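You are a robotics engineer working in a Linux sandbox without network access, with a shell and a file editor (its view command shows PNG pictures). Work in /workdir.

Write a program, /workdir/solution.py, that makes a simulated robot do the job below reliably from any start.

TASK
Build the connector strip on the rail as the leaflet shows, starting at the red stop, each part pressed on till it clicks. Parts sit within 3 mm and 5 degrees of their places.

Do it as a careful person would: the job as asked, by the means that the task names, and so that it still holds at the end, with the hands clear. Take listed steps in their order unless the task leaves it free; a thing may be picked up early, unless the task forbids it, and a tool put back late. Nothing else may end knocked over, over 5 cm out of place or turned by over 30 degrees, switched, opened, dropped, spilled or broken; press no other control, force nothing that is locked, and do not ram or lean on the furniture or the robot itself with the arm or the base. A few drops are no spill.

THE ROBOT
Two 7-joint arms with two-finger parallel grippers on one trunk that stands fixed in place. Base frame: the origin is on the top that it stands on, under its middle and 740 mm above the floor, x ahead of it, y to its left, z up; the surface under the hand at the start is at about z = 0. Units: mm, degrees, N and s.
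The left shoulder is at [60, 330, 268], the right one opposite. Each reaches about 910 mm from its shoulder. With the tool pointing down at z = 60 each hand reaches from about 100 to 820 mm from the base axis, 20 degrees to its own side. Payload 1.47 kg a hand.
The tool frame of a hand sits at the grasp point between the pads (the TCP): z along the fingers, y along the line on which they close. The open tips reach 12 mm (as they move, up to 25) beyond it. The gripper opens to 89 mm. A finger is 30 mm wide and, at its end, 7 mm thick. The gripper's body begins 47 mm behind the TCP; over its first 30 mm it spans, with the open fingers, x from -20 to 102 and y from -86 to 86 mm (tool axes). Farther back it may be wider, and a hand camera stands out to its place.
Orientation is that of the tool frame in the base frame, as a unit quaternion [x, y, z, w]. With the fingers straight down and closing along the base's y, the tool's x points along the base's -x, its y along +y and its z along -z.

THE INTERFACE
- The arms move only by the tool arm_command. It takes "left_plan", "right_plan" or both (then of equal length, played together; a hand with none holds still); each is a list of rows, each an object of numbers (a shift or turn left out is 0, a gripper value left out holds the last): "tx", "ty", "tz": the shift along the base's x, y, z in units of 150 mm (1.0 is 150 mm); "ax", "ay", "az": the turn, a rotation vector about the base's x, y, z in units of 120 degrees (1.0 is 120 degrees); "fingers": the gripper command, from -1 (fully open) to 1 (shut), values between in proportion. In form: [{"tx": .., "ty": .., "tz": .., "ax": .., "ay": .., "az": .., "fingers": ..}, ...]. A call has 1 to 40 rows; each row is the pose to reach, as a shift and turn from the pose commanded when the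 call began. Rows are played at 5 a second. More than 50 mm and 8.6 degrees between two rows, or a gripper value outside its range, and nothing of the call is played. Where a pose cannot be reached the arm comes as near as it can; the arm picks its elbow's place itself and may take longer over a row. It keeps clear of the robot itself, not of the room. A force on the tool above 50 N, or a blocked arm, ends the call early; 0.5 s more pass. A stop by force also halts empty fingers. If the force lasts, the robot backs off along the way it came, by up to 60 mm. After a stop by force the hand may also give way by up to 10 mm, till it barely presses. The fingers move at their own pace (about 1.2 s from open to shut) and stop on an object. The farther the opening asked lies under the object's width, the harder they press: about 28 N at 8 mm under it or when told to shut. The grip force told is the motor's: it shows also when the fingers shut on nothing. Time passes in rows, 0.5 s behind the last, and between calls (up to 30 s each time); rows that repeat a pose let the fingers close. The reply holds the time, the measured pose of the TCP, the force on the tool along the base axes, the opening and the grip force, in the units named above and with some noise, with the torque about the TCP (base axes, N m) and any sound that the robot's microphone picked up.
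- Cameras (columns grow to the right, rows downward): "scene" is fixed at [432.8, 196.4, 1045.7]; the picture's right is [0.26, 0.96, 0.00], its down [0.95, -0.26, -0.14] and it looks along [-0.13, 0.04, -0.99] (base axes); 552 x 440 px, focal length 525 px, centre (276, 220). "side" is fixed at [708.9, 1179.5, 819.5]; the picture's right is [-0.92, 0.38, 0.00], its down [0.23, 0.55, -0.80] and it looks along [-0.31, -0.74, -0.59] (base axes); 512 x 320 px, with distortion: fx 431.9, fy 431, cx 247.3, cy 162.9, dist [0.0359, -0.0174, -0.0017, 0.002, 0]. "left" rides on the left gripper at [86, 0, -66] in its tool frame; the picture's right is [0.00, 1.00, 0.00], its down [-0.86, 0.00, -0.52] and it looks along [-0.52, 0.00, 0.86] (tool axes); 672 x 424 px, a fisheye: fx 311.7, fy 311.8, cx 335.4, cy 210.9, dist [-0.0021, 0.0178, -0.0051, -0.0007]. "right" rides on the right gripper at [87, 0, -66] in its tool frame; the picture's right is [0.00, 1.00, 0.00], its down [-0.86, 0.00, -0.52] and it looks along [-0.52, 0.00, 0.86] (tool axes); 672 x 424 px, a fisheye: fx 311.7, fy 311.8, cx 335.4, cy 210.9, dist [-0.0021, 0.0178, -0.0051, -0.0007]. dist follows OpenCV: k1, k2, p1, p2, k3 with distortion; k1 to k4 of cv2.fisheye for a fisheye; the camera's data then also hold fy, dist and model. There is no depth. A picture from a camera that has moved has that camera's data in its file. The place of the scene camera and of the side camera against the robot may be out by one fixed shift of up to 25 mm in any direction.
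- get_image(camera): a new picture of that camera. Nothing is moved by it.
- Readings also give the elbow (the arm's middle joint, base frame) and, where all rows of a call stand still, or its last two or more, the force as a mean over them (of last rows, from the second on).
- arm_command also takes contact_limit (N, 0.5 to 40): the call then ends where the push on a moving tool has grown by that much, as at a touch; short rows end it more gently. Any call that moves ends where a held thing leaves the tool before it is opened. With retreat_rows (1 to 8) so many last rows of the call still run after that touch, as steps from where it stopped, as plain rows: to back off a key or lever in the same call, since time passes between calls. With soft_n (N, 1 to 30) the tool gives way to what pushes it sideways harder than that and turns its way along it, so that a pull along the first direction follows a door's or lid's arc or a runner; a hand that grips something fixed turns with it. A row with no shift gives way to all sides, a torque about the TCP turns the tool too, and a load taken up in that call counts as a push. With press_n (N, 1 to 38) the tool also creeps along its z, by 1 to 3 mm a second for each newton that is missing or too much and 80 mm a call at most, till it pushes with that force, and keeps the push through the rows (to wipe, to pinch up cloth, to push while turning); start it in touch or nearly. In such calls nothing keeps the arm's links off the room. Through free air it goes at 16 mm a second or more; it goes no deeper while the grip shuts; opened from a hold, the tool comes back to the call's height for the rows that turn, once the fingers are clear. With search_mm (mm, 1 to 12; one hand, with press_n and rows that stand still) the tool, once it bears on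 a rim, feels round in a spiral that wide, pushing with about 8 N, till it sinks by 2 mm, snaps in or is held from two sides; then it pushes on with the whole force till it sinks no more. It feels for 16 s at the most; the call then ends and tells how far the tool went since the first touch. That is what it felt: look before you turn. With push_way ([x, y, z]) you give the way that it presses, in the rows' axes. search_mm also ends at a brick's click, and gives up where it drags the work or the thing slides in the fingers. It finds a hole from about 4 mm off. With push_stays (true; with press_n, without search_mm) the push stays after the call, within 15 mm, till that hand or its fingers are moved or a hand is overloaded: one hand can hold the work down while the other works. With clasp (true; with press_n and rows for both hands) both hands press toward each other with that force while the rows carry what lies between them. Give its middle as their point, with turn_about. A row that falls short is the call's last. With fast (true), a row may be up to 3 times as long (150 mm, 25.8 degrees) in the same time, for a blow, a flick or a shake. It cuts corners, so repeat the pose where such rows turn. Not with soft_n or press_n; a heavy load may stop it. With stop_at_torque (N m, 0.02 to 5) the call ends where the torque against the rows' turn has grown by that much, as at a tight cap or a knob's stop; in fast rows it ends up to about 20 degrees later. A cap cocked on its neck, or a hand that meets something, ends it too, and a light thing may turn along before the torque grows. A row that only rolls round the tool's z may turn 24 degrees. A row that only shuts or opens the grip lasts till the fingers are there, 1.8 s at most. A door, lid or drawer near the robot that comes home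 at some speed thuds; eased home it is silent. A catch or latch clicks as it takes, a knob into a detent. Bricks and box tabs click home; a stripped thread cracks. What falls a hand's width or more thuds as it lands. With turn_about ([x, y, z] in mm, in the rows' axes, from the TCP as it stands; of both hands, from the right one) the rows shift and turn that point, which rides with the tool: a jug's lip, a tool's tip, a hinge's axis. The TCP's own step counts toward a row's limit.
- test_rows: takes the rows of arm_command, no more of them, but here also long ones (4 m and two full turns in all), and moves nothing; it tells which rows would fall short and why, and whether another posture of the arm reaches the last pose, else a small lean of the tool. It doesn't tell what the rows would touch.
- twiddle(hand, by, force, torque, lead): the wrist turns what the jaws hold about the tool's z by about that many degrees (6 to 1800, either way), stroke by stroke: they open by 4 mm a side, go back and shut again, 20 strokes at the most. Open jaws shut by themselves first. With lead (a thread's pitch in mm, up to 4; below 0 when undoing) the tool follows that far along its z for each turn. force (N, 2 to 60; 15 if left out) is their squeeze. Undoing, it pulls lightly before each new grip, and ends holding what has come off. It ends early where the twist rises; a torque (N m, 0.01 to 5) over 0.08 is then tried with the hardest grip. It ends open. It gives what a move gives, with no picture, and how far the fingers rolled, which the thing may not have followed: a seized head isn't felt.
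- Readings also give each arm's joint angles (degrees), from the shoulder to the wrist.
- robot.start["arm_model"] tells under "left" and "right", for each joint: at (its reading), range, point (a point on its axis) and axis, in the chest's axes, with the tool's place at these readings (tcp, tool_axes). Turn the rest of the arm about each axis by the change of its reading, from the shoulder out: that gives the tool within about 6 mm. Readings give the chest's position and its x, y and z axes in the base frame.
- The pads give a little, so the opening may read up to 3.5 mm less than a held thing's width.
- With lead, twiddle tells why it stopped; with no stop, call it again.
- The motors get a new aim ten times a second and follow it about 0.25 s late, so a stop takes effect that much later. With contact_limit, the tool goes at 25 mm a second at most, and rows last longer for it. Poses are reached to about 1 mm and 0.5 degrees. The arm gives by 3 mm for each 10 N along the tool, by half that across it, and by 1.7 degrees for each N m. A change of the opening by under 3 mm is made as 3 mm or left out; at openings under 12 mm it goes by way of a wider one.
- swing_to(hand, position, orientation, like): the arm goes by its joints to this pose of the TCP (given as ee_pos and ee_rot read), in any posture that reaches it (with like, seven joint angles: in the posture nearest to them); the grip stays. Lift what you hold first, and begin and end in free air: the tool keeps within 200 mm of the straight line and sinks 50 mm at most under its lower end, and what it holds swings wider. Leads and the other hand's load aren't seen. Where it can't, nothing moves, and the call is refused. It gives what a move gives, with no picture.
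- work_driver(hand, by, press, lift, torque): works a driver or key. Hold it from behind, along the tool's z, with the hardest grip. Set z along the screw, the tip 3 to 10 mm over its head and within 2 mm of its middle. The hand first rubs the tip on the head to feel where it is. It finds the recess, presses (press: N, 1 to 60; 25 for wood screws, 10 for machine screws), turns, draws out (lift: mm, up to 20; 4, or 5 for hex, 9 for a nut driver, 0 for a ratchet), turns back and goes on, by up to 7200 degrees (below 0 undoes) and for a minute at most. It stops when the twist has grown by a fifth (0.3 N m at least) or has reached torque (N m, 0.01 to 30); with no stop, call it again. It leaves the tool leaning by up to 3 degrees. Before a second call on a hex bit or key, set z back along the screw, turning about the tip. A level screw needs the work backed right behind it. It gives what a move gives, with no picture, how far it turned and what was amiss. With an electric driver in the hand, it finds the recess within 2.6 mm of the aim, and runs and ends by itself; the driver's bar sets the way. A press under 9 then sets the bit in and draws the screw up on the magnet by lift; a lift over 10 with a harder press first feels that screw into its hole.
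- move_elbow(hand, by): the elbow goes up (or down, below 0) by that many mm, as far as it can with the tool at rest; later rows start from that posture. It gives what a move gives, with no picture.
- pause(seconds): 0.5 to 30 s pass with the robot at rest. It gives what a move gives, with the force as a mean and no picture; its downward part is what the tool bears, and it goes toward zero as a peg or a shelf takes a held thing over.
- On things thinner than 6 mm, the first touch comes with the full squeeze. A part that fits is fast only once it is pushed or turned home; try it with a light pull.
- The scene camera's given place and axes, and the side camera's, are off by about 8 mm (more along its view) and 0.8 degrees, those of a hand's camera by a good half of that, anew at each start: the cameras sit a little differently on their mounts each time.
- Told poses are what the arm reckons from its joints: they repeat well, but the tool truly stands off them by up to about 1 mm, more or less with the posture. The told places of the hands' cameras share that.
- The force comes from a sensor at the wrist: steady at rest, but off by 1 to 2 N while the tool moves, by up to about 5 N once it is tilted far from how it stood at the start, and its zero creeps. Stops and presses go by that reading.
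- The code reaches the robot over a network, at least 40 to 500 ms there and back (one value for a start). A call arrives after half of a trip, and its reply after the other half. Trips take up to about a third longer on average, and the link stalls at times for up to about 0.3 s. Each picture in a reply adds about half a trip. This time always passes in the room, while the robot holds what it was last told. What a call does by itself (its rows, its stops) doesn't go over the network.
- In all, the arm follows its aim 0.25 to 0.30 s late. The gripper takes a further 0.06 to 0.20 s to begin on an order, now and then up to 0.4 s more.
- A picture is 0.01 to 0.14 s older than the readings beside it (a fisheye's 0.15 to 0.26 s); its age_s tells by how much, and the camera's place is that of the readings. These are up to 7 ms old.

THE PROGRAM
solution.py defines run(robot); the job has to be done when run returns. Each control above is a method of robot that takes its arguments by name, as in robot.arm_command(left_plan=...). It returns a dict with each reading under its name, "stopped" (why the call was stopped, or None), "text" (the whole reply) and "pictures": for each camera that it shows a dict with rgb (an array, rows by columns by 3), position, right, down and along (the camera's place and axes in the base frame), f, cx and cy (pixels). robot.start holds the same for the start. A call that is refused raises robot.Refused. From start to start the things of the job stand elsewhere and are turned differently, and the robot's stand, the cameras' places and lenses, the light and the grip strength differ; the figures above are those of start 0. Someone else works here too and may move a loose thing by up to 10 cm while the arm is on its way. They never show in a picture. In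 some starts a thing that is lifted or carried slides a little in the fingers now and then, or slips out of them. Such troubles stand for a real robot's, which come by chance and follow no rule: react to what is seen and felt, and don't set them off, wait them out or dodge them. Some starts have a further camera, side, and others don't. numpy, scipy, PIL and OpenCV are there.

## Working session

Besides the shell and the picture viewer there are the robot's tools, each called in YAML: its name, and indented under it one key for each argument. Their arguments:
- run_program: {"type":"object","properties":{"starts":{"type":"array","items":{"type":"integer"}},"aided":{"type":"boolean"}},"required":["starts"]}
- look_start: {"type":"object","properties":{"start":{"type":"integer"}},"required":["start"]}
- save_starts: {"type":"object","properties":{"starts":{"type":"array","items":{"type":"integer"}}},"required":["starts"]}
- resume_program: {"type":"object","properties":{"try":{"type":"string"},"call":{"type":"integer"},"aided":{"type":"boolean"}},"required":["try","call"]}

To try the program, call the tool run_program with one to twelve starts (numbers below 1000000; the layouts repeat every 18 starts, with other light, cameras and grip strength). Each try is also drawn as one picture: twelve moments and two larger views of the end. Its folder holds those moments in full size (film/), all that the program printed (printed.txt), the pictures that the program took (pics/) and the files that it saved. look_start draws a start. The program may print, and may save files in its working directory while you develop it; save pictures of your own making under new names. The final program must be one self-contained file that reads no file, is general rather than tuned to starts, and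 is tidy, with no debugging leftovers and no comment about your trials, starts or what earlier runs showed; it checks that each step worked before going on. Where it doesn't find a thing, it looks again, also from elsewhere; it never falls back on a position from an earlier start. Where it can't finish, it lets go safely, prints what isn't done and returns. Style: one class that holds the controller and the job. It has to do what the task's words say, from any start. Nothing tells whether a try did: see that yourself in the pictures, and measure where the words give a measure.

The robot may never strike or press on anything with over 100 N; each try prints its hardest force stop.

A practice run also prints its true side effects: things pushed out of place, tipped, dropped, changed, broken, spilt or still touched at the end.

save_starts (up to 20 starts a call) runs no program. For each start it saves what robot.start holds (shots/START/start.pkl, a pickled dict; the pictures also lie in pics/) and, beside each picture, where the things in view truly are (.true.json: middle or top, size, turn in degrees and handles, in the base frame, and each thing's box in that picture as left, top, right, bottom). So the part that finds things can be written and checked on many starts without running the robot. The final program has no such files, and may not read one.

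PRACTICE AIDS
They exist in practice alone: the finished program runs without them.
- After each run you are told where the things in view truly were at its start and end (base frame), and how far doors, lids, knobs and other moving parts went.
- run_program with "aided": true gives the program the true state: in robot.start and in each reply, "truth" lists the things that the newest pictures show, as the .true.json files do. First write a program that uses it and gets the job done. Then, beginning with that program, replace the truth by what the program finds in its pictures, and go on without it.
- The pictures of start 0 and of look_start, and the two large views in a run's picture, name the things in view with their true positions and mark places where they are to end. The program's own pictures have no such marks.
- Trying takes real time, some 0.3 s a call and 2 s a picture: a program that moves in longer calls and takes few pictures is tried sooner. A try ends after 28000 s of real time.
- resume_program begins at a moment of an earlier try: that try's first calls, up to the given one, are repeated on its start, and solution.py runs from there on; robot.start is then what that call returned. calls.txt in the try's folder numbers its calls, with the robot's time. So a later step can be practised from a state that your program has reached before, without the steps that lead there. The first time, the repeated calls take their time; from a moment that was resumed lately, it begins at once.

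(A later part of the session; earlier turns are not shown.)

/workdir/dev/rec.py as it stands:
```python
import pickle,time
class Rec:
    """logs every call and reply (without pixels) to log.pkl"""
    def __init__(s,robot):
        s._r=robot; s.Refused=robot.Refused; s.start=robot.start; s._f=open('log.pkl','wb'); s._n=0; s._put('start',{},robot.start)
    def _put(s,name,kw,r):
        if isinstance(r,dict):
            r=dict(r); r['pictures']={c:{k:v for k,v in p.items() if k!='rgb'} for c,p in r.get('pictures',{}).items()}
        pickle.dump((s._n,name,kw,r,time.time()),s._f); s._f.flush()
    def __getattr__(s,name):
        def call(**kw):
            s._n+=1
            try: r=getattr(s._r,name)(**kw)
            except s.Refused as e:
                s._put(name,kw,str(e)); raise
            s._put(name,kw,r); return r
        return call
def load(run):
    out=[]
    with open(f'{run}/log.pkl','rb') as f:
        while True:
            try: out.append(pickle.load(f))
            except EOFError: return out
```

```bash
cd /workdir && cat src/35_look.py
```

```text
    # Looking

    def picture(self, camera, picture=None, backdrop=None):
        """A new view, or one of a given picture, in which the robot and the leaflet are hidden."""
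        picture = picture or self.robot.get_image(camera=camera)["pictures"][camera]
        view = make_view(picture, self.mounts.get(camera, np.eye(4)))
        things = [self.trunk()] + [self.arm_solids(hand, 4) for hand in HANDS if hand != camera]
        if camera in HANDS:
            opening, tool = self.opening(camera), self.pose(camera)
            half, tip = opening / 2, tip_reach(opening)
            finger = np.array([(-16.5, 16.5, half - 1, half + 10, tip - 22, tip + 1.5),
                               (-17, 17, half - 1, half + 22, tip - 50, tip - 18),
                               (-22, 22, half - 3, half + 45, -110, tip - 48)])
            things += [solids(finger, tool), solids(finger, tool @ turn("z", 180)),
                       solids([(-30, 30, -65, 65, -140, -47)], tool)]
            things.append(self.arm_solids(camera, 4)[:12])
        if self.leaflet is not None:
            things.append(self.furniture()[-1:])
        if backdrop is not None:
            subtract(view, backdrop)
        elif self.holder is not None:
            cover = np.vstack([solids([RAIL, SCALE], self.rail), self.strip()])
            discount(view, solids([HOLDER], self.rail @ self.holder), cover, (-1, 0, 1), 0.035, "mat")
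            discount(view, solids([PLATE], self.rail), cover, (0, 1, 0), 0.55, "black")
        view.screens = np.vstack(things)
        hide(view, view.screens)
        return view

    def viewpoints(self, hand, target, ranges, slants):
        """Stations from which this hand's camera has a spot in the clear part of its picture."""
        lens = frame((0, 1, 0), (-0.518, 0, 0.855), (86, 0, -66)) @ turn("x", 10)
        goals = [shift(target) @ turn("z", heading) @ turn("x", 180 - slant) @ turn("z", roll)
                 @ shift(0, 0, -reach) @ np.linalg.inv(lens)
                 for reach in ranges for slant in slants
                 for heading in range(0, 360, 60 if slant else 360) for roll in range(0, 360, 45)]
        things = self.obstacles(hand)
        screens = np.vstack([self.trunk(), self.furniture()])
        found = self.stations(hand, goals, np.zeros(3), self.opening(hand), things, 22)
        for station in found:
            station.eye = (station.pose @ lens)[:3, 3]
        return [station for station in found
                if not blocked(station.eye, target + UP * 10, screens, 12)]

    def visit(self, stations):
        """Goes to the cheapest of the stations that there is a way to, and returns it."""
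        for station in sorted(stations, key=lambda station: station.cost)[:6]:
            if self.travel(station.hand, station.joints):
                return station
        return None

    def sight(self, hand, backdrop=None):
        """A view through the hand's camera once it has come to rest."""
        self.act("pause", seconds=0.5)
        return self.picture(hand, backdrop=backdrop)

    def look_at(self, hand, target, ranges, slants=(0, 25)):
        """A view of a spot through this hand's camera; None if the arm cannot get there."""
        return self.visit(self.viewpoints(hand, target, ranges, slants)) and self.sight(hand)

    def views_around(self, hand, target, ranges, slants):
        """Views of a spot, each as unlike the ones before as is convenient."""
        stations, visited = self.viewpoints(hand, target, ranges, slants), []
        costs = [station.cost for station in stations]
        while True:
            for station, cost in zip(stations, costs):
                novelty = min([np.linalg.norm(station.eye - other.eye) / 50 + np.linalg.norm(
                    difference(station.pose, other.pose)[1]) / 30 for other in visited], default=0)
                station.cost = 0.6 * cost - novelty + 0.3 * np.abs(station.joints - self.joints(hand)).max()
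            visited.append(self.visit(stations))
            if visited[-1] is None:
                return
            yield self.sight(hand)

    def first_views(self):
        """Views from the start, then from both hands raised and turned this way and that."""
        pictures = self.robot.start["pictures"]
        views = {camera: self.picture(camera, picture) for camera, picture in pictures.items()}
        for hand in HANDS:
            rise = shift(0, 0, max(0, 370 - self.pose(hand)[2, 3]))
            self.move(hand, rise @ self.pose(hand), 45, opening=FULL_OPENING)
        yield from sorted(views.items())
        for hand in HANDS:
            home = self.pose(hand)
            away = -np.sign(self.joints(hand)[6]) * self.arms[hand].axes[6, 2]
            for roll in (0, 70, 140):
                self.move(hand, home @ turn("z", roll * away) @ turn("y", 35), 45, rest=2)
                yield hand, self.picture(hand)
            self.move(hand, home @ turn("z", 140 * away), 45)
            yield "scene", self.picture("scene")

    def find_rail(self):
        """Finds the rail and the leaflet roughly."""
        looks, hand_views = looks_of_fixtures(), []
        for camera, view in self.first_views():
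            hand_views += [view] * (camera in HANDS)
            if self.rail is None:
                rail, mark = locate([view], looks["rail"], shift(350), (400, 600, 180), self.random)
                self.rail = rail if mark > 0.66 else None
            if self.rail is not None and len(hand_views) > 1:
                leaflet, mark = locate(hand_views, looks["leaflet"], self.rail @ shift(0, 260),
                                       (300, 160, 40), self.random)
                if mark > 0.7:
                    self.leaflet = leaflet
                    return self.choose_parking()
        raise Setback("the rail or the leaflet was not found")

    def find_holder(self, hand):
        """Finds the holder from above, then its slots from close by."""
        for spot in ((150, 60, 0), (-150, 60, 0), (0, -100, 0)):
            view = self.look_at(hand, carry(self.rail, spot), (340,))
            if view is None:
                continue
            hide(view, self.jigs(), ("pale", "black"), 3)
            holder, mark = locate([view], looks_of_fixtures()["holder"], self.rail @ shift(spot),
                                  (300, 250, 90), self.random)
            if mark < 0.6:
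                continue
            for slants in ((0,), (20,), (35,)):
                close = self.look_at(hand, holder[:3, 3], (200,), slants)
                pose = close and find_slots(close, holder)
                if pose is not None:
                    self.holder = np.linalg.inv(self.rail) @ pose
                    return [view, close]
        raise Setback("the holder was not found")

    def calibrate(self, hand):
        """Finds how this hand's camera sits on its mount, and the rail's exact place as this
        arm reckons it, from the plate's four screws seen from several sides."""
        self.set_fingers(hand, FULL_OPENING)
        view = self.look_at(hand, self.rail[:3, 3], (330,))
        if view is None:
            raise Setback(f"the {hand} hand cannot look at the rail")
        if not self.rail_by_hand:
            self.rail, _ = locate([view], looks_of_fixtures()["rail"], self.rail, (60, 60, 10), self.random)
        views, backdrops = [view], []
        for view in itertools.islice(self.views_around(hand, self.rail[:3, 3], (190, 240), (0, 18, 36)), 10):
            views.append(view)
            backdrops.append((self.joints(hand), view))
            if len(views) >= 5:
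                mount, rail, count, miss = adjust_mount(views, self.pose(hand), self.rail, self.random)
                if count >= 18 and miss < 1.2:
                    self.mounts[hand], self.rail_by_hand[hand] = mount, rail
                    self.backdrops[hand] = backdrops[:5]
                    for each in views:
                        each.pose = each.told @ mount
                    return
        raise Setback(f"the {hand} hand's camera could not be checked on the rail's screws")

    def wanted(self):
        """The kinds of the parts that are not home yet and whose place is not known."""
        kinds = [step[0] for step in STEPS[self.done:]]
        for part in self.loose + [self.held] * (self.held is not None):
            if part.kind in kinds:
                kinds.remove(part.kind)
        return kinds

    def mask_fixtures(self, view):
        """Hides the rail, the plate and the holder's rim and slots in their own colours."""
        holder, (x0, x1, y0, y1, _, top) = self.rail @ self.holder, HOLDER
        screws = np.repeat(PLATE_SCREWS, 2, axis=1) + (-4, 4, -4, 4, -3, 0)
        hide(view, solids([RAIL, SCALE, *screws], self.rail), ("pale",), 2)
        hide(view, solids([PLATE, RAIL], self.rail), ("black",), 2)
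        hide(view, solids([STOP], self.rail), margin=2)
        slots = [(along - length / 2, along + length / 2, -width / 2, width / 2, top - 1, top)
                 for along, length, width, *_ in (form.slot for form in SHAPES.values() if form.slot)]
        hide(view, solids([HOLDER, HOLDER_LUGS], holder), ("pale", "black"), 2.5,
             solids([(x0 + 3, x1 - 3, y0 + 3, y1 - 3, top, top + 0.1)], holder))
        hide(view, solids(slots, holder), ("black",), 2)

    def mask_surroundings(self, view):
        """Hides what could be taken for a loose part: fixtures, the strip, what is off the bench."""
        if not view.subtracted:
            self.mask_fixtures(view)
        left, right, front, back = BENCH
        hide(view, self.strip(), margin=2)
        hide(view, solids([(-9e4, left + 25, -9e4, 9e4, -9, 1), (right - 25, 9e4, -9e4, 9e4, -9, 1),
                           (-9e4, 9e4, -9e4, front + 15, -9, 1), (-9e4, 9e4, back - 25, 9e4, -9, 1)],
                          self.rail))
        if self.held is not None:
            held = solids(SHAPES[self.held.kind].boxes, self.tips(self.working), 5)
            view.screens = np.vstack([view.screens, held])
            hide(view, held)

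    def agreement(self, view, kind, pose):
        """How much of a part at this pose would show, and how much of that has its colours."""
        pixels = project(view, carry(pose, corners(SHAPES[kind].boxes).reshape(-1, 3)))
        if not in_picture(view, pixels).all():
            return 0.0, 0.0
        eye, (rows, columns) = view.pose[:3, 3], np.nonzero(silhouette(view, kind, pose))
        points = eye + rays(view, np.column_stack([columns, rows])) * (np.linalg.norm(pose[:3, 3] - eye) - 25)
        labels = view.labels[rows, columns]
        shown = labels[(labels != HIDDEN) & ~blocked(eye, points, np.vstack([view.screens, self.strip()]))]
        return len(shown) / max(len(labels), 1), np.isin(shown, own_colours(kind)).sum() / max(len(shown), 1)

    def notice(self, view, measured=None):
        """Brings the list of loose parts up to date with what this view shows; returns what
        may be a part but lies in no usual way."""
        self.mask_surroundings(view)
        eye, explained = view.pose[:3, 3], np.zeros(view.labels.shape, np.uint8)
        for part in list(self.loose):
            shown, agrees = self.agreement(view, part.kind, part.pose)
            reach = np.linalg.norm(middle_of(part) - eye)
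            plain = (part is not measured and reach < min(520, 2.2 * eye[2]) and middle_of(part)[2] < 36
                     and (part.pose[2, 2] < 0.99 or part.kind != "marker tag")
                     and not blocked(eye, middle_of(part), self.others(part), 8))
            if plain and shown > 0.6 and agrees < 0.4:
                self.forget(part)
            elif not plain or shown < 0.85 or agrees > 0.7 and reach > 0.6 * part.reach:
                explained |= silhouette(view, part.kind, part.pose)
        explained = cv2.dilate(explained, np.ones((5, 5), np.uint8)) > 0
        kinds, suspects = {step[0] for step in STEPS[self.done:]}, []
        for colour in sorted({SHAPES[kind].colour for kind in kinds}):
            same = sorted(kind for kind in kinds if SHAPES[kind].colour == colour)
            own = (view.labels == COLOURS.index(colour)) & ~explained
            own = cv2.morphologyEx(own.astype(np.uint8), cv2.MORPH_OPEN, np.ones((3, 3), np.uint8))
            count, blobs, sizes, centres = cv2.connectedComponentsWithStats(own)
            for number in range(1, count):
                spot = on_level(view, centres[number], 10)
                reach = np.linalg.norm(spot - eye)
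                area = sizes[number, cv2.CC_STAT_AREA] * (reach / view.focal[0]) ** 2
                if not 120 < area < 7000 or reach > 560 or eye[2] < 0.5 * reach:
                    continue
                blob = blobs == number
                blob |= (cv2.dilate(blob.astype(np.uint8), np.ones((3, 3), np.uint8),
                                    iterations=int(13 * view.focal[0] / reach)) > 0
                         ) & np.isin(view.labels, own_colours(same[0])[1:]) & ~explained
                part = match_blob(window_on(view, blob, 25), same)
                if part is None:
                    continue
                part = loose_part(part.kind, part.pose, part.mark, reach)
                if part.mark > 0.68 and self.agreement(view, part.kind, part.pose)[0] > 0.6:
                    self.record(part)
                else:
                    suspects.append(part)
        return suspects

    def record(self, part):
        """Adds a part to the list, in place of what was thought to lie there."""
        self.loose = [other for other in self.loose
                      if np.linalg.norm(middle_of(other) - middle_of(part))
                      > (24 if SHAPES[other.kind].colour == SHAPES[part.kind].colour else 10)] + [part]
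        same = [other for other in self.loose if other.kind == part.kind]
        if len(same) > [step[0] for step in STEPS[self.done:]].count(part.kind):
            self.forget(max(same, key=lambda other: other.reach / 1000 - other.mark
                            - 0.15 * (other is part)))

    def forget(self, part):
        self.loose = [other for other in self.loose if other is not part]

    def look_over(self, target, ranges, slants):
        """A view of a spot through the camera of a hand that gets there, or None."""
        for hand in sorted(HANDS, key=lambda hand: hand != self.working):
            if self.viewpoints(hand, target, ranges, slants):
                self.use(hand)
                view = self.look_at(hand, target, ranges, slants)
                if view is not None:
                    return view
        return None

    def sweep(self, near, ranges, slants):
        """Views of the whole bench, from a spot outward."""
        cells = carry(self.rail, patch(-500, 500, -260, 400, 0, 55))
        cells = cells[distance(cells + UP * 10, np.vstack([self.furniture(), self.trunk()])) > 12]
        while len(cells):
            cell = cells[np.linalg.norm(cells - near, axis=1).argmin()]
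            gaps = np.linalg.norm(cells - cell, axis=1)
            crowd = cells[gaps < 170]
            view = self.look_over(crowd.mean(0) if len(crowd) > 3 else cell, ranges, slants)
            cells = cells[gaps > 60]
            if view is not None:
                eye, around = view.pose[:3, 3], cells[:, None] + rim(0, 0, 0, 0, 8, 30, 1)
                clear = in_picture(view, project(view, around)) & ~blocked(eye, around, view.screens)
                cells = cells[~clear.all(1) | (np.linalg.norm(cells - eye, axis=1) > 1.35 * ranges[0])]
                yield view

    def survey(self, near, suspects=()):
        """Looks for the missing parts near a spot; at first, and whenever the next step has no
        part, all over the bench."""
        suspects, by_rail = list(suspects), self.surveyed and distance(near, self.jigs()[:1]) < 90
        self.dismissed = [spot for spot in self.dismissed if np.linalg.norm(spot - near) > 100]
        for ranges, slants in (((340,), (0, 22)), ((230,), (20, 40))) if self.wanted() else ():
            for count, view in enumerate(self.sweep(near, ranges, slants)):
                suspects = self.notice(view) + suspects
                if self.surveyed and count < 2:
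                    self.follow_up(suspects, near, 220, 1, 0.6)
                    if by_rail and not count:
                        self.search_rail()
                    self.follow_up(suspects, near, 220, 2, 0)
                if not self.wanted() or self.surveyed and count and self.candidates():
                    self.surveyed = True
                    return
            by_rail = self.surveyed = True
            self.follow_up(suspects, near, 900, 4, 0.25)
            if self.candidates():
                return

    def candidates(self):
        """The known parts for the next step, the readiest first."""
        seat = self.seat(self.done)[:3, 3]
        return sorted((part for part in self.loose if part.kind == STEPS[self.done][0]), key=lambda part: (
            part.pose[2, 2] < 0.99, part.reach > 150, np.linalg.norm(middle_of(part) - seat)))

    def wanted_like(self, kind):
        """The missing kinds that have the colour of this one."""
        return sorted({other for other in self.wanted() if SHAPES[other].colour == SHAPES[kind].colour})

    def follow_up(self, suspects, near, within, most, least_mark):
        """Inspects the likeliest of the suspects round a spot that could be a missing part."""
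        for suspect in sorted(suspects, key=lambda part: np.linalg.norm(middle_of(part) - near) - 700 * part.mark):
            spot, kinds = middle_of(suspect), self.wanted_like(suspect.kind)
            known = self.dismissed + [middle_of(part) for part in self.loose
                                      if SHAPES[part.kind].colour == SHAPES[suspect.kind].colour]
            if (most and kinds and suspect.mark >= least_mark and np.linalg.norm(spot - near) < within
                    and all(np.linalg.norm(spot - other) > 30 for other in known)):
                self.dismissed.append(spot)
                self.inspect(suspect, kinds)
                most -= 1

    def search_rail(self):
        """Looks for missing parts on and beside the rail, by what has changed since it was bare."""
        if not self.wanted():
            return
        hand, backdrops = next(iter(self.backdrops.items()))
        self.use(hand)
        self.set_fingers(hand, FULL_OPENING)
        views = [self.sight(hand, backdrop) for joints, backdrop in backdrops if self.travel(hand, joints)]
        for kind in sorted(set(self.wanted())) if len(views) > 1 else ():
            if kind in self.wanted():
                self.identify(views, loose_part(kind, self.rail), self.wanted_like(kind), (150, 62, 48))

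    def screened(self, view, part):
        """The view, told what else may stand in front of a part."""
        screens = np.vstack([view.screens, self.jigs(), self.strip(), self.others(part)])
        return Record(**{**vars(view), "screens": screens})

    def is_unsure(self, part):
        """Whether a part was seen poorly, or is so near something else that it may rest on it."""
        things = np.vstack([self.jigs(), self.strip(), self.trunk(), self.furniture(), self.others(part)])
        return not part.inspected and (
            part.mark < 0.76 or distance(carry(part.pose, EDGES[part.kind][0]), things).min() < 3)

    def windows_on(self, views, part, radii):
        """For each view: the pixels of a part's colours round it that no other part explains."""
        spot, colours = middle_of(part), own_colours(part.kind)
        alike = [other for other in self.loose if set(own_colours(other.kind)) & set(colours)]
        for view in views:
            self.mask_surroundings(view)
            for other in alike:
                mask = silhouette(view, other.kind, other.pose).astype(np.uint8)
                view.labels[cv2.dilate(mask, None, iterations=2) > 0] = HIDDEN
        for radius in radii:
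            windows = []
            for view in views:
                off = np.cross(rays(view, all_pixels(view)), spot - view.pose[:3, 3])
                blob = (np.linalg.norm(off, axis=-1) < radius) & np.isin(view.labels, colours)
                blob = cv2.morphologyEx(blob.astype(np.uint8), cv2.MORPH_OPEN, None)
                _, pieces, sizes, _ = cv2.connectedComponentsWithStats(blob)
                sizes = np.r_[0, sizes[1:, cv2.CC_STAT_AREA]]
                if sizes.max() > 80:
                    blob = sizes[pieces] >= sizes.max() * (1 if radius > 100 else 0.03)
                    windows.append(window_on(self.screened(view, part), blob, 70))
            if len(windows) < 2:
                return []
            spot = meeting_point(windows)
        return windows

    def nests(self):
        """The kinds and poses of parts that have dropped into the next seat or into their slots."""
        return [(STEPS[self.done][0], shift(1.5 * UP) @ self.seat(self.done))] + [
            (kind, self.slot(kind)) for kind, _, _ in STEPS[self.done:] if SHAPES[kind].slot]

    def inspect(self, part, kinds):
        """Measures a part, or what may be one of these kinds, from several sides; puts what
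        is found on the list in its place."""
        part.inspected, sight = True, (middle_of(part), (165, 210), (0, 20, 40))
        counts = {hand: len(self.viewpoints(hand, *sight)) for hand in HANDS}
        hand = max(HANDS, key=lambda hand: min(counts[hand], 25) + 8 * (hand == self.working))
        if counts[hand] < 2:
            return
        self.use(hand)
        views = list(itertools.islice(self.views_around(hand, *sight), 4))
        if len(views) > 1:
            self.forget(part)
            self.identify(views, part, kinds, (62, 48))

    def identify(self, views, part, kinds, radii):
        """Lists what the views show of these kinds, within so many mm of a guess."""
        for kind, nest in self.nests():
            if kind in kinds and np.linalg.norm((nest[:3, 3] - middle_of(part))[:2]) < radii[0] - 25:
                pose, support = fit_resting([self.screened(view, part) for view in views], kind, nest)
                if support > 0.55 and np.abs(difference(nest, pose)).max() < 3:
                    return self.record(loose_part(kind, pose, support))
        windows = self.windows_on(views, part, radii)
        found = windows and match_windows(windows, kinds, [part] * (part.kind in kinds), self.random)
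        if found and found.mark > 0.55:
            self.record(loose_part(found.kind, come_to_rest(found.kind, found.pose), found.mark))
```

```bash
cd /workdir && cat src/40_grasp.py; cat tmp/t7.py tmp/d2.py
```

```text
    # Choosing grips and places

    def holds(self, hand, poses, grips, without, spare=0.0, slanting=False):
        """Stations for every grip on a part at every pose, each marked with both. The hand
        comes from straight above or, slanting, along its fingers."""
        things, found = self.obstacles(hand, without), []
        for width in {grip.width for grip in grips} if poses else ():
            pairs = [(pose, grip) for pose in poses for grip in grips if grip.width == width]
            goals = np.array([shift(UP * spare) @ pose @ grip.tool for pose, grip in pairs])
            away = (0.3 * UP - 0.75 * goals[:, :3, 2] if slanting else UP) * HOVER
            for station in self.stations(hand, goals, away, width + GAPE, things):
                station.place, station.grip = pairs[station.index]
                station.spare = spare
                station.cost += station.grip.cost + 0.5 * slanting
                found.append(station)
        return found

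    def picks(self, part, grips):
        """All the ways in which a hand can take a part where it is."""
        found = []
        for hand, slanting in itertools.product(HANDS, (False, True)):
            left = [grip for grip in grips if not any(p.hand == hand and p.grip is grip for p in found)]
            found += self.holds(hand, [part.pose, part.pose @ turn("z", 180)], left, None, 0.0, slanting)
        return found

    def free_places(self, part, rest, near, count):
        """Poses for a part that rests in a given way at clear spots of the bench: those that
        have served before, then new ones, mostly near a given spot."""
        known = [place for way, place in self.good_places if way == round(rest[2, 2])][-8:]
        spots = near + self.random.normal(0, 190, (count * 15, 3))
        places = known + [shift(x, y) @ turn("z", self.random.uniform(0, 360)) for x, y, _ in spots]
        spots = np.array(places)[:, :3, 3]
        left, right, front, back = BENCH
        local = carry(np.linalg.inv(self.rail), spots)[:, :2]
        clear = ((local > (left + 130, front + 100)) & (local < (right - 130, back))).all(1)
        things = self.obstacles(self.working, part)[2:]
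        clear &= np.minimum(distance(spots + UP * 5, things), distance(spots + UP * 90, things)) > 58
        return [Record(level=place, pose=place @ rest) for place, free in zip(places, clear) if free][:count]

    def remember(self, target):
        """Notes the places on a target's way to the seat, to be tried first next time."""
        while target.then is not None:
            if target.level is not None and all(target.level is not place for _, place in self.good_places):
                self.good_places.append((round(target.pose[2, 2]), target.level))
            target = target.then

    def hand_cost(self, hand, before):
        return 1.5 * (hand != before) + 1.5 * (hand not in self.mounts)

    def transfers(self, part, picks, targets, spare):
        """For each pick the best put with its hand and grip at one of the targets, cheapest
        first. A target is a pose with the cost of the rest of the way and the hand for it."""
        found = []
        for hand in HANDS:
            own = sorted((pick for pick in picks if pick.hand == hand), key=lambda pick: pick.cost)
            grips = [grip for grip in {id(pick.grip): pick.grip for pick in own}.values()
                     if any((target.pose @ grip.tool)[2, 2] < -0.2 for target in targets)][:14]
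            puts = self.holds(hand, [target.pose for target in targets], grips, part, spare)
            for put in puts:
                put.target = next(target for target in targets if target.pose is put.place)
                put.cost += put.target.cost + self.hand_cost(put.target.hand or hand, hand)
            for pick in own:
                options = [Record(pick=pick, put=put, cost=pick.cost + put.cost
                                  + 0.5 * np.abs(pick.joints - put.joints).max()
                                  + np.linalg.norm(pick.pose[:3, 3] - put.pose[:3, 3]) / 350)
                           for put in puts if put.grip is pick.grip]
                found += sorted(options, key=lambda option: option.cost)[:1]
        return sorted(found, key=lambda option: option.cost)

    def plan(self, part, step):
        """The ways to bring a part nearer to its seat, best first: straight there if it stands,
        else stood up on the bench or in the holder, else laid where that can be done."""
        kind, twin = part.kind, turn("z", 180)
        upright, handling = seating_grips(kind), handling_grips(kind)
        standing = [grip for grip in handling if grip.stands]
        seat = self.seat(step)
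        near = (2 * seat[:3, 3] + part.pose[:3, 3]) / 3
        picks = self.picks(part, upright + handling)

        def from_here(targets, spare, grips):
            usable = [pick for pick in picks if any(pick.grip is grip for grip in grips)]
            options = self.transfers(part, usable, targets, spare)
            return sorted(options, key=lambda option: option.cost
                          + self.hand_cost(option.pick.hand, self.working))

        def by_way_of(places, grips, targets, spare):
            """Those of the places from which a target can be reached, as targets themselves."""
            poses = [place.pose for place in places]
            onward = [pick for hand in HANDS for pick in self.holds(hand, poses, grips, part)]
            useful = []
            for option in self.transfers(part, onward, targets, spare):
                place = next(place for place in places if place.pose is option.pick.place)
                if not hasattr(place, "then"):
                    place.cost, place.hand, place.then = option.cost, option.pick.hand, option.put.target
                    useful.append(place)
            return useful[:20]

        home = [Record(pose=seat, cost=0.0, hand=None, then=None)]
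        options = from_here(home, 0.0, upright) if step == self.done else []
        spare = SHORT_OF_SLOT if SHAPES[kind].slot else 0.0
        for count in (25, 70, 200) if picks else ():
            if options:
                break
            places = ([Record(level=None, pose=self.slot(kind))] if spare
                      else self.free_places(part, np.eye(4), near, count))
            stands = by_way_of(places, upright, home, 0.0)
            stands += [Record(**{**vars(stand), "pose": stand.pose @ twin}) for stand in stands]
            options = from_here(stands, spare, handling + upright)
            if not options and stands:
                places = self.free_places(part, resting_poses(kind)[0], near, 2 * count)
                options = from_here(by_way_of(places, standing, stands, spare), 0.0, handling)
        return options
import sys,time; sys.path[:0]=['dev']
from sim import *
tilt=lambda s:np.degrees(np.arccos(np.clip(-s.pose[2,2],-1,1)))
for i in map(int,sys.argv[1:]):
    b=scene(i); print('layout',i,len(b.loose)); t0=time.time(); N=0
    for st,(kind,_,_) in enumerate(STEPS):
        c=[p for p in b.loose if p.kind==kind]
        if not c: print('  missing',kind); b.done+=1; continue
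        part=c[0]; line=str(part.pose[:2,3].round())
        for n in range(5):
            t=time.time(); opts=b.plan(part,st); dt=time.time()-t
            if not opts: line+=' NOPLAN'; break
            ok=False
            for o in opts[:4]:
                pick,put=o.pick,o.put
                b.use(pick.hand); b.now[pick.hand+'_opening']=pick.grip.width+GAPE
                if not b.travel(pick.hand,pick.joints): line+=' (no way to pick)'; continue
                b.forget(part); b.held=Record(kind=kind,pose=np.linalg.inv(pick.grip.tool)); b.now[pick.hand+'_opening']=pick.grip.width
                ok=b.travel(pick.hand,put.joints); b.held=None; b.loose.append(part)
                if ok: break
                line+=' (no way to put)'
            if not ok: line+=' STUCK'; break
            stage='seat' if put.target.then is None else 'stand' if put.target.then.then is None else 'lay'; N+=1
            b.remember(put.target)
            line+=' | %s %s %.0f>%.0f c%.1f %.0f+%.0fs'%(stage,pick.hand[0],tilt(pick),tilt(put),o.cost,dt,time.time()-t-dt)
            part.pose=put.place
            if stage=='seat': break
        print('  ',kind[:5],line,flush=True); b.forget(part); b.done+=1
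    print('  time %.0f legs %d picks %d'%(time.time()-t0,b.legs,N))
import sys; sys.path[:0]=['/workdir/dev']
from rv import *
from rec import load
def at(run,call):
    b=state(run,call); L=load('runs/'+run); b.now=[r for n,_,_,r,_ in L if n<=call and not isinstance(r,str) and 'left_ee_pos' in r][-1]
    for k,v in vars(StripBuilder(Fake(0))).items():
        if k not in vars(b): setattr(b,k,v)
    return b
```

```bash
cd /workdir && cat src/50_handle.py
```

```text
    # Handling

    def measure_loose(self, hand, part):
        """Measures a loose part from where the hand is, and returns the view."""
        view = self.sight(hand)
        screened = self.screened(view, part)
        pose, support = fit_resting([screened], part.kind, part.pose)
        if support < 0.5 and part.inspected and distance(middle_of(part), self.jigs()[:1]) < 70:
            support, pose = self.agreement(screened, part.kind, part.pose)[1], part.pose
        if support < 0.5:
            self.forget(part)
            self.notice(view)
            raise Setback("the part is not where it was")
        part.pose = pose
        return view

    def fit_held(self, hand, view, pose):
        """Fits the held part to a view as it can sink and turn between the pads."""
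        tool = self.pose(hand)
        pose, support = fit([view], self.held.kind, tool @ pose, (0.5, 0.3, 4, 0.5, 5, 0.5), tool, 4)
        return np.linalg.inv(tool) @ pose, support

    def measure_held(self, hand, view):
        """Follows a part that hangs plumb by how it shows between the fingers; true if it has slid."""
        held, best = self.held, (0.0, None)
        spots = corners(SHAPES[held.kind].boxes[0])[0]
        before = project(view, carry(self.pose(hand) @ held.seen, spots))
        for drop in (0, 4, 8, 12):
            seen, support = self.fit_held(hand, view, shift(0, 0, drop) @ held.seen)
            slide = seen @ np.linalg.inv(held.seen)
            if (np.abs(project(view, carry(self.pose(hand) @ seen, spots)) - before).max() < 4
                    or (carry(seen, spots) - carry(held.seen, spots))[:, 2].mean() < -0.5):
                support, slide = support + 0.12, None
            best = max(best, (support, slide), key=lambda result: result[0])
        support, slide = best
        if slide is None or support < max(0.5, 0.75 * held.support):
            return False
        held.seen, held.pose = slide @ held.seen, slide @ held.pose
        return True

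    def is_clear(self, station, goal, things):
        """Whether the open hand keeps off some things on its way down to a pose."""
        poses = np.array([shift(station.away * share) @ goal for share in (0, 0.1, 0.25, 0.5, 1)])
        return not len(things) or self.hand_room(poses, station.grip.width + GAPE, things).min() > 0

    def pick(self, part, station):
        """Takes up a loose part with the station's grip; false if there is no way to it."""
        hand, grip = station.hand, station.grip
        self.use(hand)
        self.set_fingers(hand, grip.width + GAPE)
        if not self.travel(hand, station.joints):
            return False
        part.pose = station.place
        self.notice(self.measure_loose(hand, part), part)
        if not self.is_clear(station, part.pose @ grip.tool, self.others(part)):
            raise Setback("something lies in the way of the fingers")
        self.shunned[hand].append(station.joints)  # unless the grip succeeds
        if not self.move(hand, shift(0.5 * station.away) @ part.pose @ grip.tool):
            raise Setback("the hand cannot come down to the part")
        self.measure_loose(hand, part)
        goal = part.pose @ grip.tool
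        self.settle(hand, shift(0.5 * station.away) @ goal, 0.7)
        if not self.move(hand, goal, 5, rest=1, contact_limit=6):
            part.inspected = False
            raise Setback("the fingers touched something on their way down")
        self.settle(hand, goal, 0.6)
        self.set_fingers(hand, 0)
        self.forget(part)
        if not -4.5 < self.opening(hand) - grip.width < 2:
            self.set_fingers(hand, max(grip.width, self.opening(hand)) + GAPE)
            raise Setback("the fingers missed the part")
        self.shunned[hand].pop()
        tool = self.pose(hand)
        pose = shift((goal[:3, 3] - tool[:3, 3]) @ tool[:3, :3] * (1, 0, 1)) @ np.linalg.inv(grip.tool)
        self.held = Record(kind=part.kind, width=grip.width, pose=pose, seen=None)
        if min(pose[2, 2], tool[2, 2], key=abs) < -0.995:
            self.held.seen, self.held.support = self.fit_held(hand, self.sight(hand), pose)
        self.drive(hand, station.away, step=12)
        return True

    def let_go(self, hand, aside=np.zeros(3)):
        """Opens the fingers and lifts them clear, after a step aside if one is given."""
        width, self.held = self.held.width, None
        self.set_fingers(hand, width + GAPE)
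        if aside.any():
            self.drive(hand, aside + UP * 2, step=2, rest=1)
        self.drive(hand, UP * HOVER, step=15)

    def tips(self, hand):
        """The pose of the held part."""
        return self.pose(hand) @ self.held.pose

    def holding_at(self, place):
        """The tool pose that has the held part at a pose."""
        return place @ np.linalg.inv(self.held.pose)

    def deliveries(self, hand, places, spare):
        """Stations for bringing the part, as it now lies in the fingers, to these poses."""
        grip = Record(tool=np.linalg.inv(self.held.pose), width=self.held.width, cost=0.0)
        return self.holds(hand, places, [grip], None, spare)

    def deliver(self, station):
        """Carries the held part over its next place and makes sure that it can go down there;
        returns the station at which the arm then is."""
        hand, place, spare = station.hand, station.place, station.spare
        stations, places = [station], [place, place @ turn("z", 180)][:1 + (place[2, 2] > 0.99)]
        for _ in range(5):
            station = self.visit(stations)
            view = station and self.sight(hand)
            if view is None or self.held.seen is not None and self.measure_held(hand, view):
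                stations = self.deliveries(hand, places, spare)
                continue
            self.notice(view)
            others, outer = self.others(None), carry(place, EDGES[self.held.kind][0])
            if not self.is_clear(station, shift(UP * spare) @ self.holding_at(station.place), others) or (
                    len(others) and distance(outer, others).min() < 0):
                raise Setback("something lies at the part's next place")
            return station
        raise Setback("there is no way to the part's next place")

    def set_down(self, hand, place):
        """Lowers the held part till it, or a finger, touches the bench."""
        start = self.joints(hand)
        if not self.move(hand, shift(UP * 25) @ self.holding_at(place), 20):
            self.shunned[hand].append(start)
            raise Setback("the hand cannot come down to the place")
        free = self.force(hand)[2]
        if not self.move(hand, shift(UP * 4) @ self.holding_at(place), 5, rest=1, contact_limit=6):
            if self.tips(hand)[2, 3] > place[2, 3] + 20:
                raise Setback("the part touched something on its way down")
        for by in (3.5, 1.2, 1.2, 1.2, 1.2, 2, 2, 2):
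            self.drive(hand, -UP * by, step=2, rest=1)
            if self.force(hand)[2] > free + 1.2:
                break

    def put(self, station):
        """Sets the held part down on the bench or lets it drop into the holder."""
        hand, place = station.hand, station.place
        if station.spare:
            self.enter_slot(hand, place, station.spare)
        else:
            self.set_down(hand, place)
        self.loose.append(loose_part(self.held.kind, place))
        self.let_go(hand)

    def enter_slot(self, hand, place, spare):
        """Lowers the held part's pins into their slots, feeling round for them if need be;
        returns the force that reads while it hangs free."""
        self.move(hand, shift(UP * 24) @ self.holding_at(place), 15)
        self.sight(hand)
        rings = [(0, 0)] + [(radius, angle) for radius, count in ((1.2, 6), (2.3, 10))
                            for angle in np.linspace(0, 360, count, endpoint=False)]
        for radius, angle in rings:
            aim = self.holding_at(place @ turn("z", angle) @ shift(radius) @ turn("z", -angle))
            self.settle(hand, shift(UP * 14.5) @ aim, 0.3)
            free = self.force(hand)
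            for _ in range(3):
                height = self.tips(hand)[2, 3] - place[2, 3]
                self.drive(hand, -UP * min(height - spare, 4.5 if height > 13 else 2.5), step=1.5, rest=1)
                if self.force(hand)[2] > free[2] + 4:
                    break
            if self.tips(hand)[2, 3] < place[2, 3] + 9:
                return free
            self.drive(hand, UP * 5, step=3)
        raise Setback("the pins did not find their slots")

    def enter_rail(self, hand, place):
        """Lowers the held part beside its neighbour till its feet straddle the rail, and
        slides it up to the neighbour; returns the force that reads while it hangs free."""
        along, across = self.rail[:3, 0], self.rail[:3, 1]
        self.settle(hand, shift(UP * 63 + along * 3.5) @ self.holding_at(place), 0.8)
        if not self.drive(hand, UP * -51, step=5, contact_limit=7):
            raise Setback("the part touched something on its way down")
        aside = 0.0
        for _ in range(6):
            self.settle(hand, shift(UP * 10 + along * 3 + across * aside) @ self.holding_at(place), 0.3)
            self.act("pause", seconds=0.5)
            free = self.force(hand)
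            self.drive(hand, UP * -7.5, step=1.5, rest=2)
            if self.tips(hand)[2, 3] < place[2, 3] + 4.3:
                break
            force, torque = self.force(hand) - free, np.array(self.now[hand + "_torque"]) * 1000
            lever = self.pose(hand)[2, 3] - self.tips(hand)[2, 3]
            aside += 1.1 * np.sign(torque @ along - lever * (force @ across))
            self.drive(hand, UP * 7.5, step=3)
        else:
            raise Setback("the feet did not go over the rail")
        for by in (1.8, 1, 1, 1, 1, 1):
            self.drive(hand, -along * by, step=1, rest=1)
            if (self.force(hand) - free) @ along > 1.2:
                break
        return free + 1.5 * along

    def press(self, hand, free):
        """Presses down by steps, giving way to the side, till a click is heard; then eases off."""
        floor = self.pose(hand)[2, 3] - 12
        for _ in range(14):
            force = self.force(hand) - free
            if self.clicked or force[2] > HARDEST_PRESS - 2 or self.pose(hand)[2, 3] < floor:
                break
            rise = min(9.0, HARDEST_PRESS - force[2])
            if not self.drive(hand, np.r_[force[:2], -rise] / STIFFNESS, step=1, rest=2):
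                break
        for _ in range(3):
            load = self.force(hand)[2] - free[2]
            if load < 3:
                break
            self.drive(hand, UP * load / STIFFNESS[2], step=4, rest=2)

    def press_on_top(self, step):
        """Presses with the tips of the shut fingers on what stands in a step's seat; true if it clicks."""
        kind = STEPS[step][0]
        tools = [grip.tool for grip in seating_grips(kind)]
        for tool in tools:
            tool[2, 3] = SHAPES[kind].height + tip_reach(0) + 7
        self.clicked = False
        for hand in sorted(HANDS, key=lambda hand: hand != self.working):
            stations = self.stations(hand, self.seat(step) @ tools, UP * HOVER, 0.0, self.obstacles(hand))
            if not stations:
                continue
            self.use(hand)
            self.set_fingers(hand, 0)
            station = self.visit(stations)
            if station is None:
                continue
            goal = self.seat(step) @ tools[station.index]
            self.settle(hand, shift(UP * 40) @ goal, 0.6)
            if self.move(hand, goal, 5, rest=2, contact_limit=6):
                self.press(hand, self.force(hand))
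            self.drive(hand, UP * HOVER, step=15)
            break
        return self.clicked

    def fasten(self, station):
        """Presses the held part home and lets go of it."""
        hand, place, kind = station.hand, self.seat(self.done), self.held.kind
        place = max((place, place @ turn("z", 180)), key=lambda pose: pose[:3, 0] @ station.place[:3, 0])
        plugged, self.clicked = place[2, 3] > RAIL[5], False
        try:
            for _ in range(1 if plugged else 2):
                if not self.clicked:
                    self.press(hand, self.enter_slot(hand, place, 5) if plugged else self.enter_rail(hand, place))
            self.let_go(hand, 3 * self.rail[:3, 0])
            if not (self.clicked or self.press_on_top(self.done)):
                self.loose.append(loose_part(kind, shift(UP) @ place, 0.5, 200.0))
                raise Setback("the part did not click")
        finally:
            self.done += self.clicked

    # Recovery

    def back_off(self, hand):
        """Lifts the hand out from between things, by the way that has the most room."""
        pose, opening, things = self.pose(hand), self.opening(hand), self.obstacles(hand, at_once=True)
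        if pose[2, 3] > 150 and self.hand_room(pose, opening, things) > 20:
            return
        ways = HOVER * np.array([UP, 0.3 * UP - 0.75 * pose[:3, 2], -pose[:3, 2]])
        rooms = [min(10.0, self.hand_room(np.array([shift(way * share) @ pose for share in (0.3, 0.6, 1)]),
                                          opening, things).min()) for way in ways]
        self.drive(hand, ways[np.argmax(rooms)], step=10, contact_limit=20)

    def set_aside(self, hand):
        """Lets go of the held part just over a clear spot of the bench: upright if it hangs so
        and can stand, else turned so that it comes to lie flat."""
        held, rests = self.held, []
        balls = self.hand_balls(held.width + GAPE, held)
        for heading, tilt in [(0, 0), *itertools.product(range(0, 360, 45), (15, 30, 45, 58))]:
            tool = turn("z", heading) @ turn("x", 180 - tilt) @ turn("z", -heading)
            part = tool @ held.pose
            lowest = (carry(tool, balls[:, :3])[:, 2] - balls[:, 3]).min()
            rest = shift(-part[0, 3], -part[1, 3], 1 - lowest) @ part
            stands = rest[2, 2] > 0.998 and SHAPES[held.kind].slot is None
            fall = carry(rest, corners(SHAPES[held.kind].boxes))[..., 2].min()
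            rests.append((6 * (1 - max(abs(rest[2, 1]), stands)) + fall / 4 + tilt / 30, rest))
        spot = self.tips(hand)[:3, 3]
        for _, rest in sorted(rests, key=lambda pair: pair[0])[:12]:
            places = [place.pose for place in self.free_places(None, rest, spot, 80)]
            stations = self.deliveries(hand, places, 0.0)
            for station in stations:
                station.cost += np.linalg.norm(station.place[:2, 3] - spot[:2]) / 150
            station = self.visit(stations)
            if station is not None:
                self.set_down(hand, station.place)
                return self.let_go(hand)
        raise Setback("there is no way to put the part down")

    def rescue(self, part):
        """Takes a part in any way that it can be had and lays it on a clear spot; false if
        there is none."""
        picks = self.picks(part, handling_grips(part.kind) + rescue_grips(part.kind, part.pose))
        picks.sort(key=lambda pick: pick.cost + self.hand_cost(pick.hand, self.working))
        if not any(self.pick(part, pick) for pick in picks[:5]):
            return False
        self.recover()
        return True

    def press_again(self):
        """Presses on the parts, the last one first, till those that came off have clicked again."""
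        for step in reversed(range(self.done)):
            self.popped -= self.popped and self.press_on_top(step)
        self.popped = 0

    def free_hand(self):
        """Gets the working hand clear and empty."""
        hand = self.working
        self.back_off(hand)
        if self.held is not None:
            self.set_aside(hand)
        self.set_fingers(hand, FULL_OPENING)

    def recover(self):
        """Frees the hand, and looks for the parts that are not accounted for."""
        self.free_hand()
        spot = self.pose(self.working)[:3, 3] * (1, 1, 0)
        if self.wanted():
            self.survey(spot, [loose_part(kind, nest, 0.0, 200.0) for kind, nest in self.nests()
                               if np.linalg.norm(nest[:2, 3] - spot[:2]) < 70])

    # The job

    def carry_out(self, part, options):
        """Does the best of the planned transfers that the arm has a way to; false if there is none."""
        for option in options[:5]:
            if self.pick(part, option.pick):
                self.remember(option.put.target)
                finish = self.put if option.put.target.then else self.fasten
                finish(self.deliver(option.put))
                return True
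        return False

    def step_of(self, kind):
        """The last step that takes a part of this kind."""
        return max(step for step, (other, _, _) in enumerate(STEPS) if other == kind)

    def shut_in(self, part):
        """Whether the strip will have grown so near a part that it cannot be taken any more."""
        step, done = self.step_of(part.kind), self.done
        if step <= done or distance(middle_of(part), self.strip(done, step)) > 130:
            return False
        self.done = step
        options = self.plan(part, step)
        self.done = done
        return not options

    def advance(self):
        """Brings a part one transfer nearer to its seat: one that the strip would shut in,
        else one for the next step."""
        for part in [part for part in self.loose if self.is_unsure(part)]:
            self.inspect(part, [part.kind])
            self.survey(middle_of(part) * (1, 1, 0))
        for part in self.loose:
            if not part.vetted:
                part.vetted = True
                if self.shut_in(part) and (self.carry_out(part, self.plan(part, self.step_of(part.kind)))
                                           or self.rescue(part)):
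                    return
        kind, seat, parts = STEPS[self.done][0], self.seat(self.done), self.candidates()
        if not parts:
            raise Setback(f"no {kind} was found")
        for part in parts:
            if (np.abs(carry(np.linalg.inv(seat), part.pose[:3, 3])) < (2.5, 2.5, 5)).all() and part.pose[2, 2] > 0.99:
                if self.press_on_top(self.done):
                    self.done += 1
                    return self.forget(part)
        if any(self.carry_out(part, self.plan(part, self.done)) for part in parts):
            return
        in_the_way = [other for other in self.loose if other.kind != kind and any(
            np.linalg.norm(middle_of(other) - middle_of(part)) < 75 for part in parts)]
        if not any(self.rescue(part) for part in parts + in_the_way):
            parts[0].inspected, parts[0].mark = False, 0.5
            raise Setback(f"the {kind} cannot be reached")

    def prepare(self):
        """Finds the fixtures and the parts."""
        if self.leaflet is None:
            self.find_rail()
        middle = carry(self.rail, (80, 40, 0))
        hand = max(HANDS, key=lambda hand: len(self.viewpoints(hand, middle, (240,), (0, 25))))
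        self.use(hand)
        views = self.find_holder(hand)
        self.loose.append(loose_part("partition plate", self.slot("partition plate")))
        for view in views:
            self.notice(view)
        self.survey(self.rail[:3, 3])

    def doubts(self):
        """The steps whose parts do not show in their places from above."""
        view, found = self.look_over(carry(self.rail, (0, 0, 50)), (230,), (0,)), []
        for step in range(self.done) if view else ():
            form = SHAPES[STEPS[step][0]]
            x, y = form.boxes[form.boxes[:, 5].argmax(), [1, 3]] - 1
            points = carry(self.seat(step), patch(-x, x, -y, y, form.height + 0.5, 1))
            labels = labels_at(view, points[~blocked(view.pose[:3, 3], points, self.strip(), 0.4)])
            if np.isin(labels, own_colours(STEPS[step][0]) + [HIDDEN]).sum() < 0.15 * len(labels) - 5:
                found.append(step)
        return found

    def finish(self):
        """Leaves the hands empty and clear, and tells what is not done."""
        missing = list(range(self.done, len(STEPS)))
        chores = [self.free_hand, lambda: missing.extend(self.doubts()), lambda: self.park(self.working)]
        for chore in chores if self.working else ():
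            try:
                chore()
            except (Setback, self.robot.Refused) as trouble:
                print(f"while finishing: {trouble}")
        for step in sorted(missing):
            print(f"not done: step {step + 1}, the {STEPS[step][0]}")
        if not missing:
            print("the strip is built: every part has clicked home")

    def build(self):
        """Does the steps in their order; after a setback it frees the hand and looks anew."""
        attempts, troubled = 0, False
        while ((self.done < len(STEPS) or self.popped) and attempts < PATIENCE
               and self.now["time_s"] < TIME_LIMIT):
            step = self.done
            try:
                if self.holder is None:
                    self.prepare()
                elif troubled:
                    self.recover()
                troubled = False
                self.press_again() if self.popped else self.advance()
            except (Setback, self.robot.Refused) as trouble:
                self.report(trouble)
                troubled = True
            attempts = 0 if self.done > step else attempts + 1
            if attempts % 8 == 0:
                for rows in (*self.refused.values(), *self.shunned.values(), self.dismissed):
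                    rows.clear()
        self.finish()

    def report(self, trouble):
        print(f"step {self.done + 1}: {trouble}")


def run(robot):
    StripBuilder(robot).build()
```

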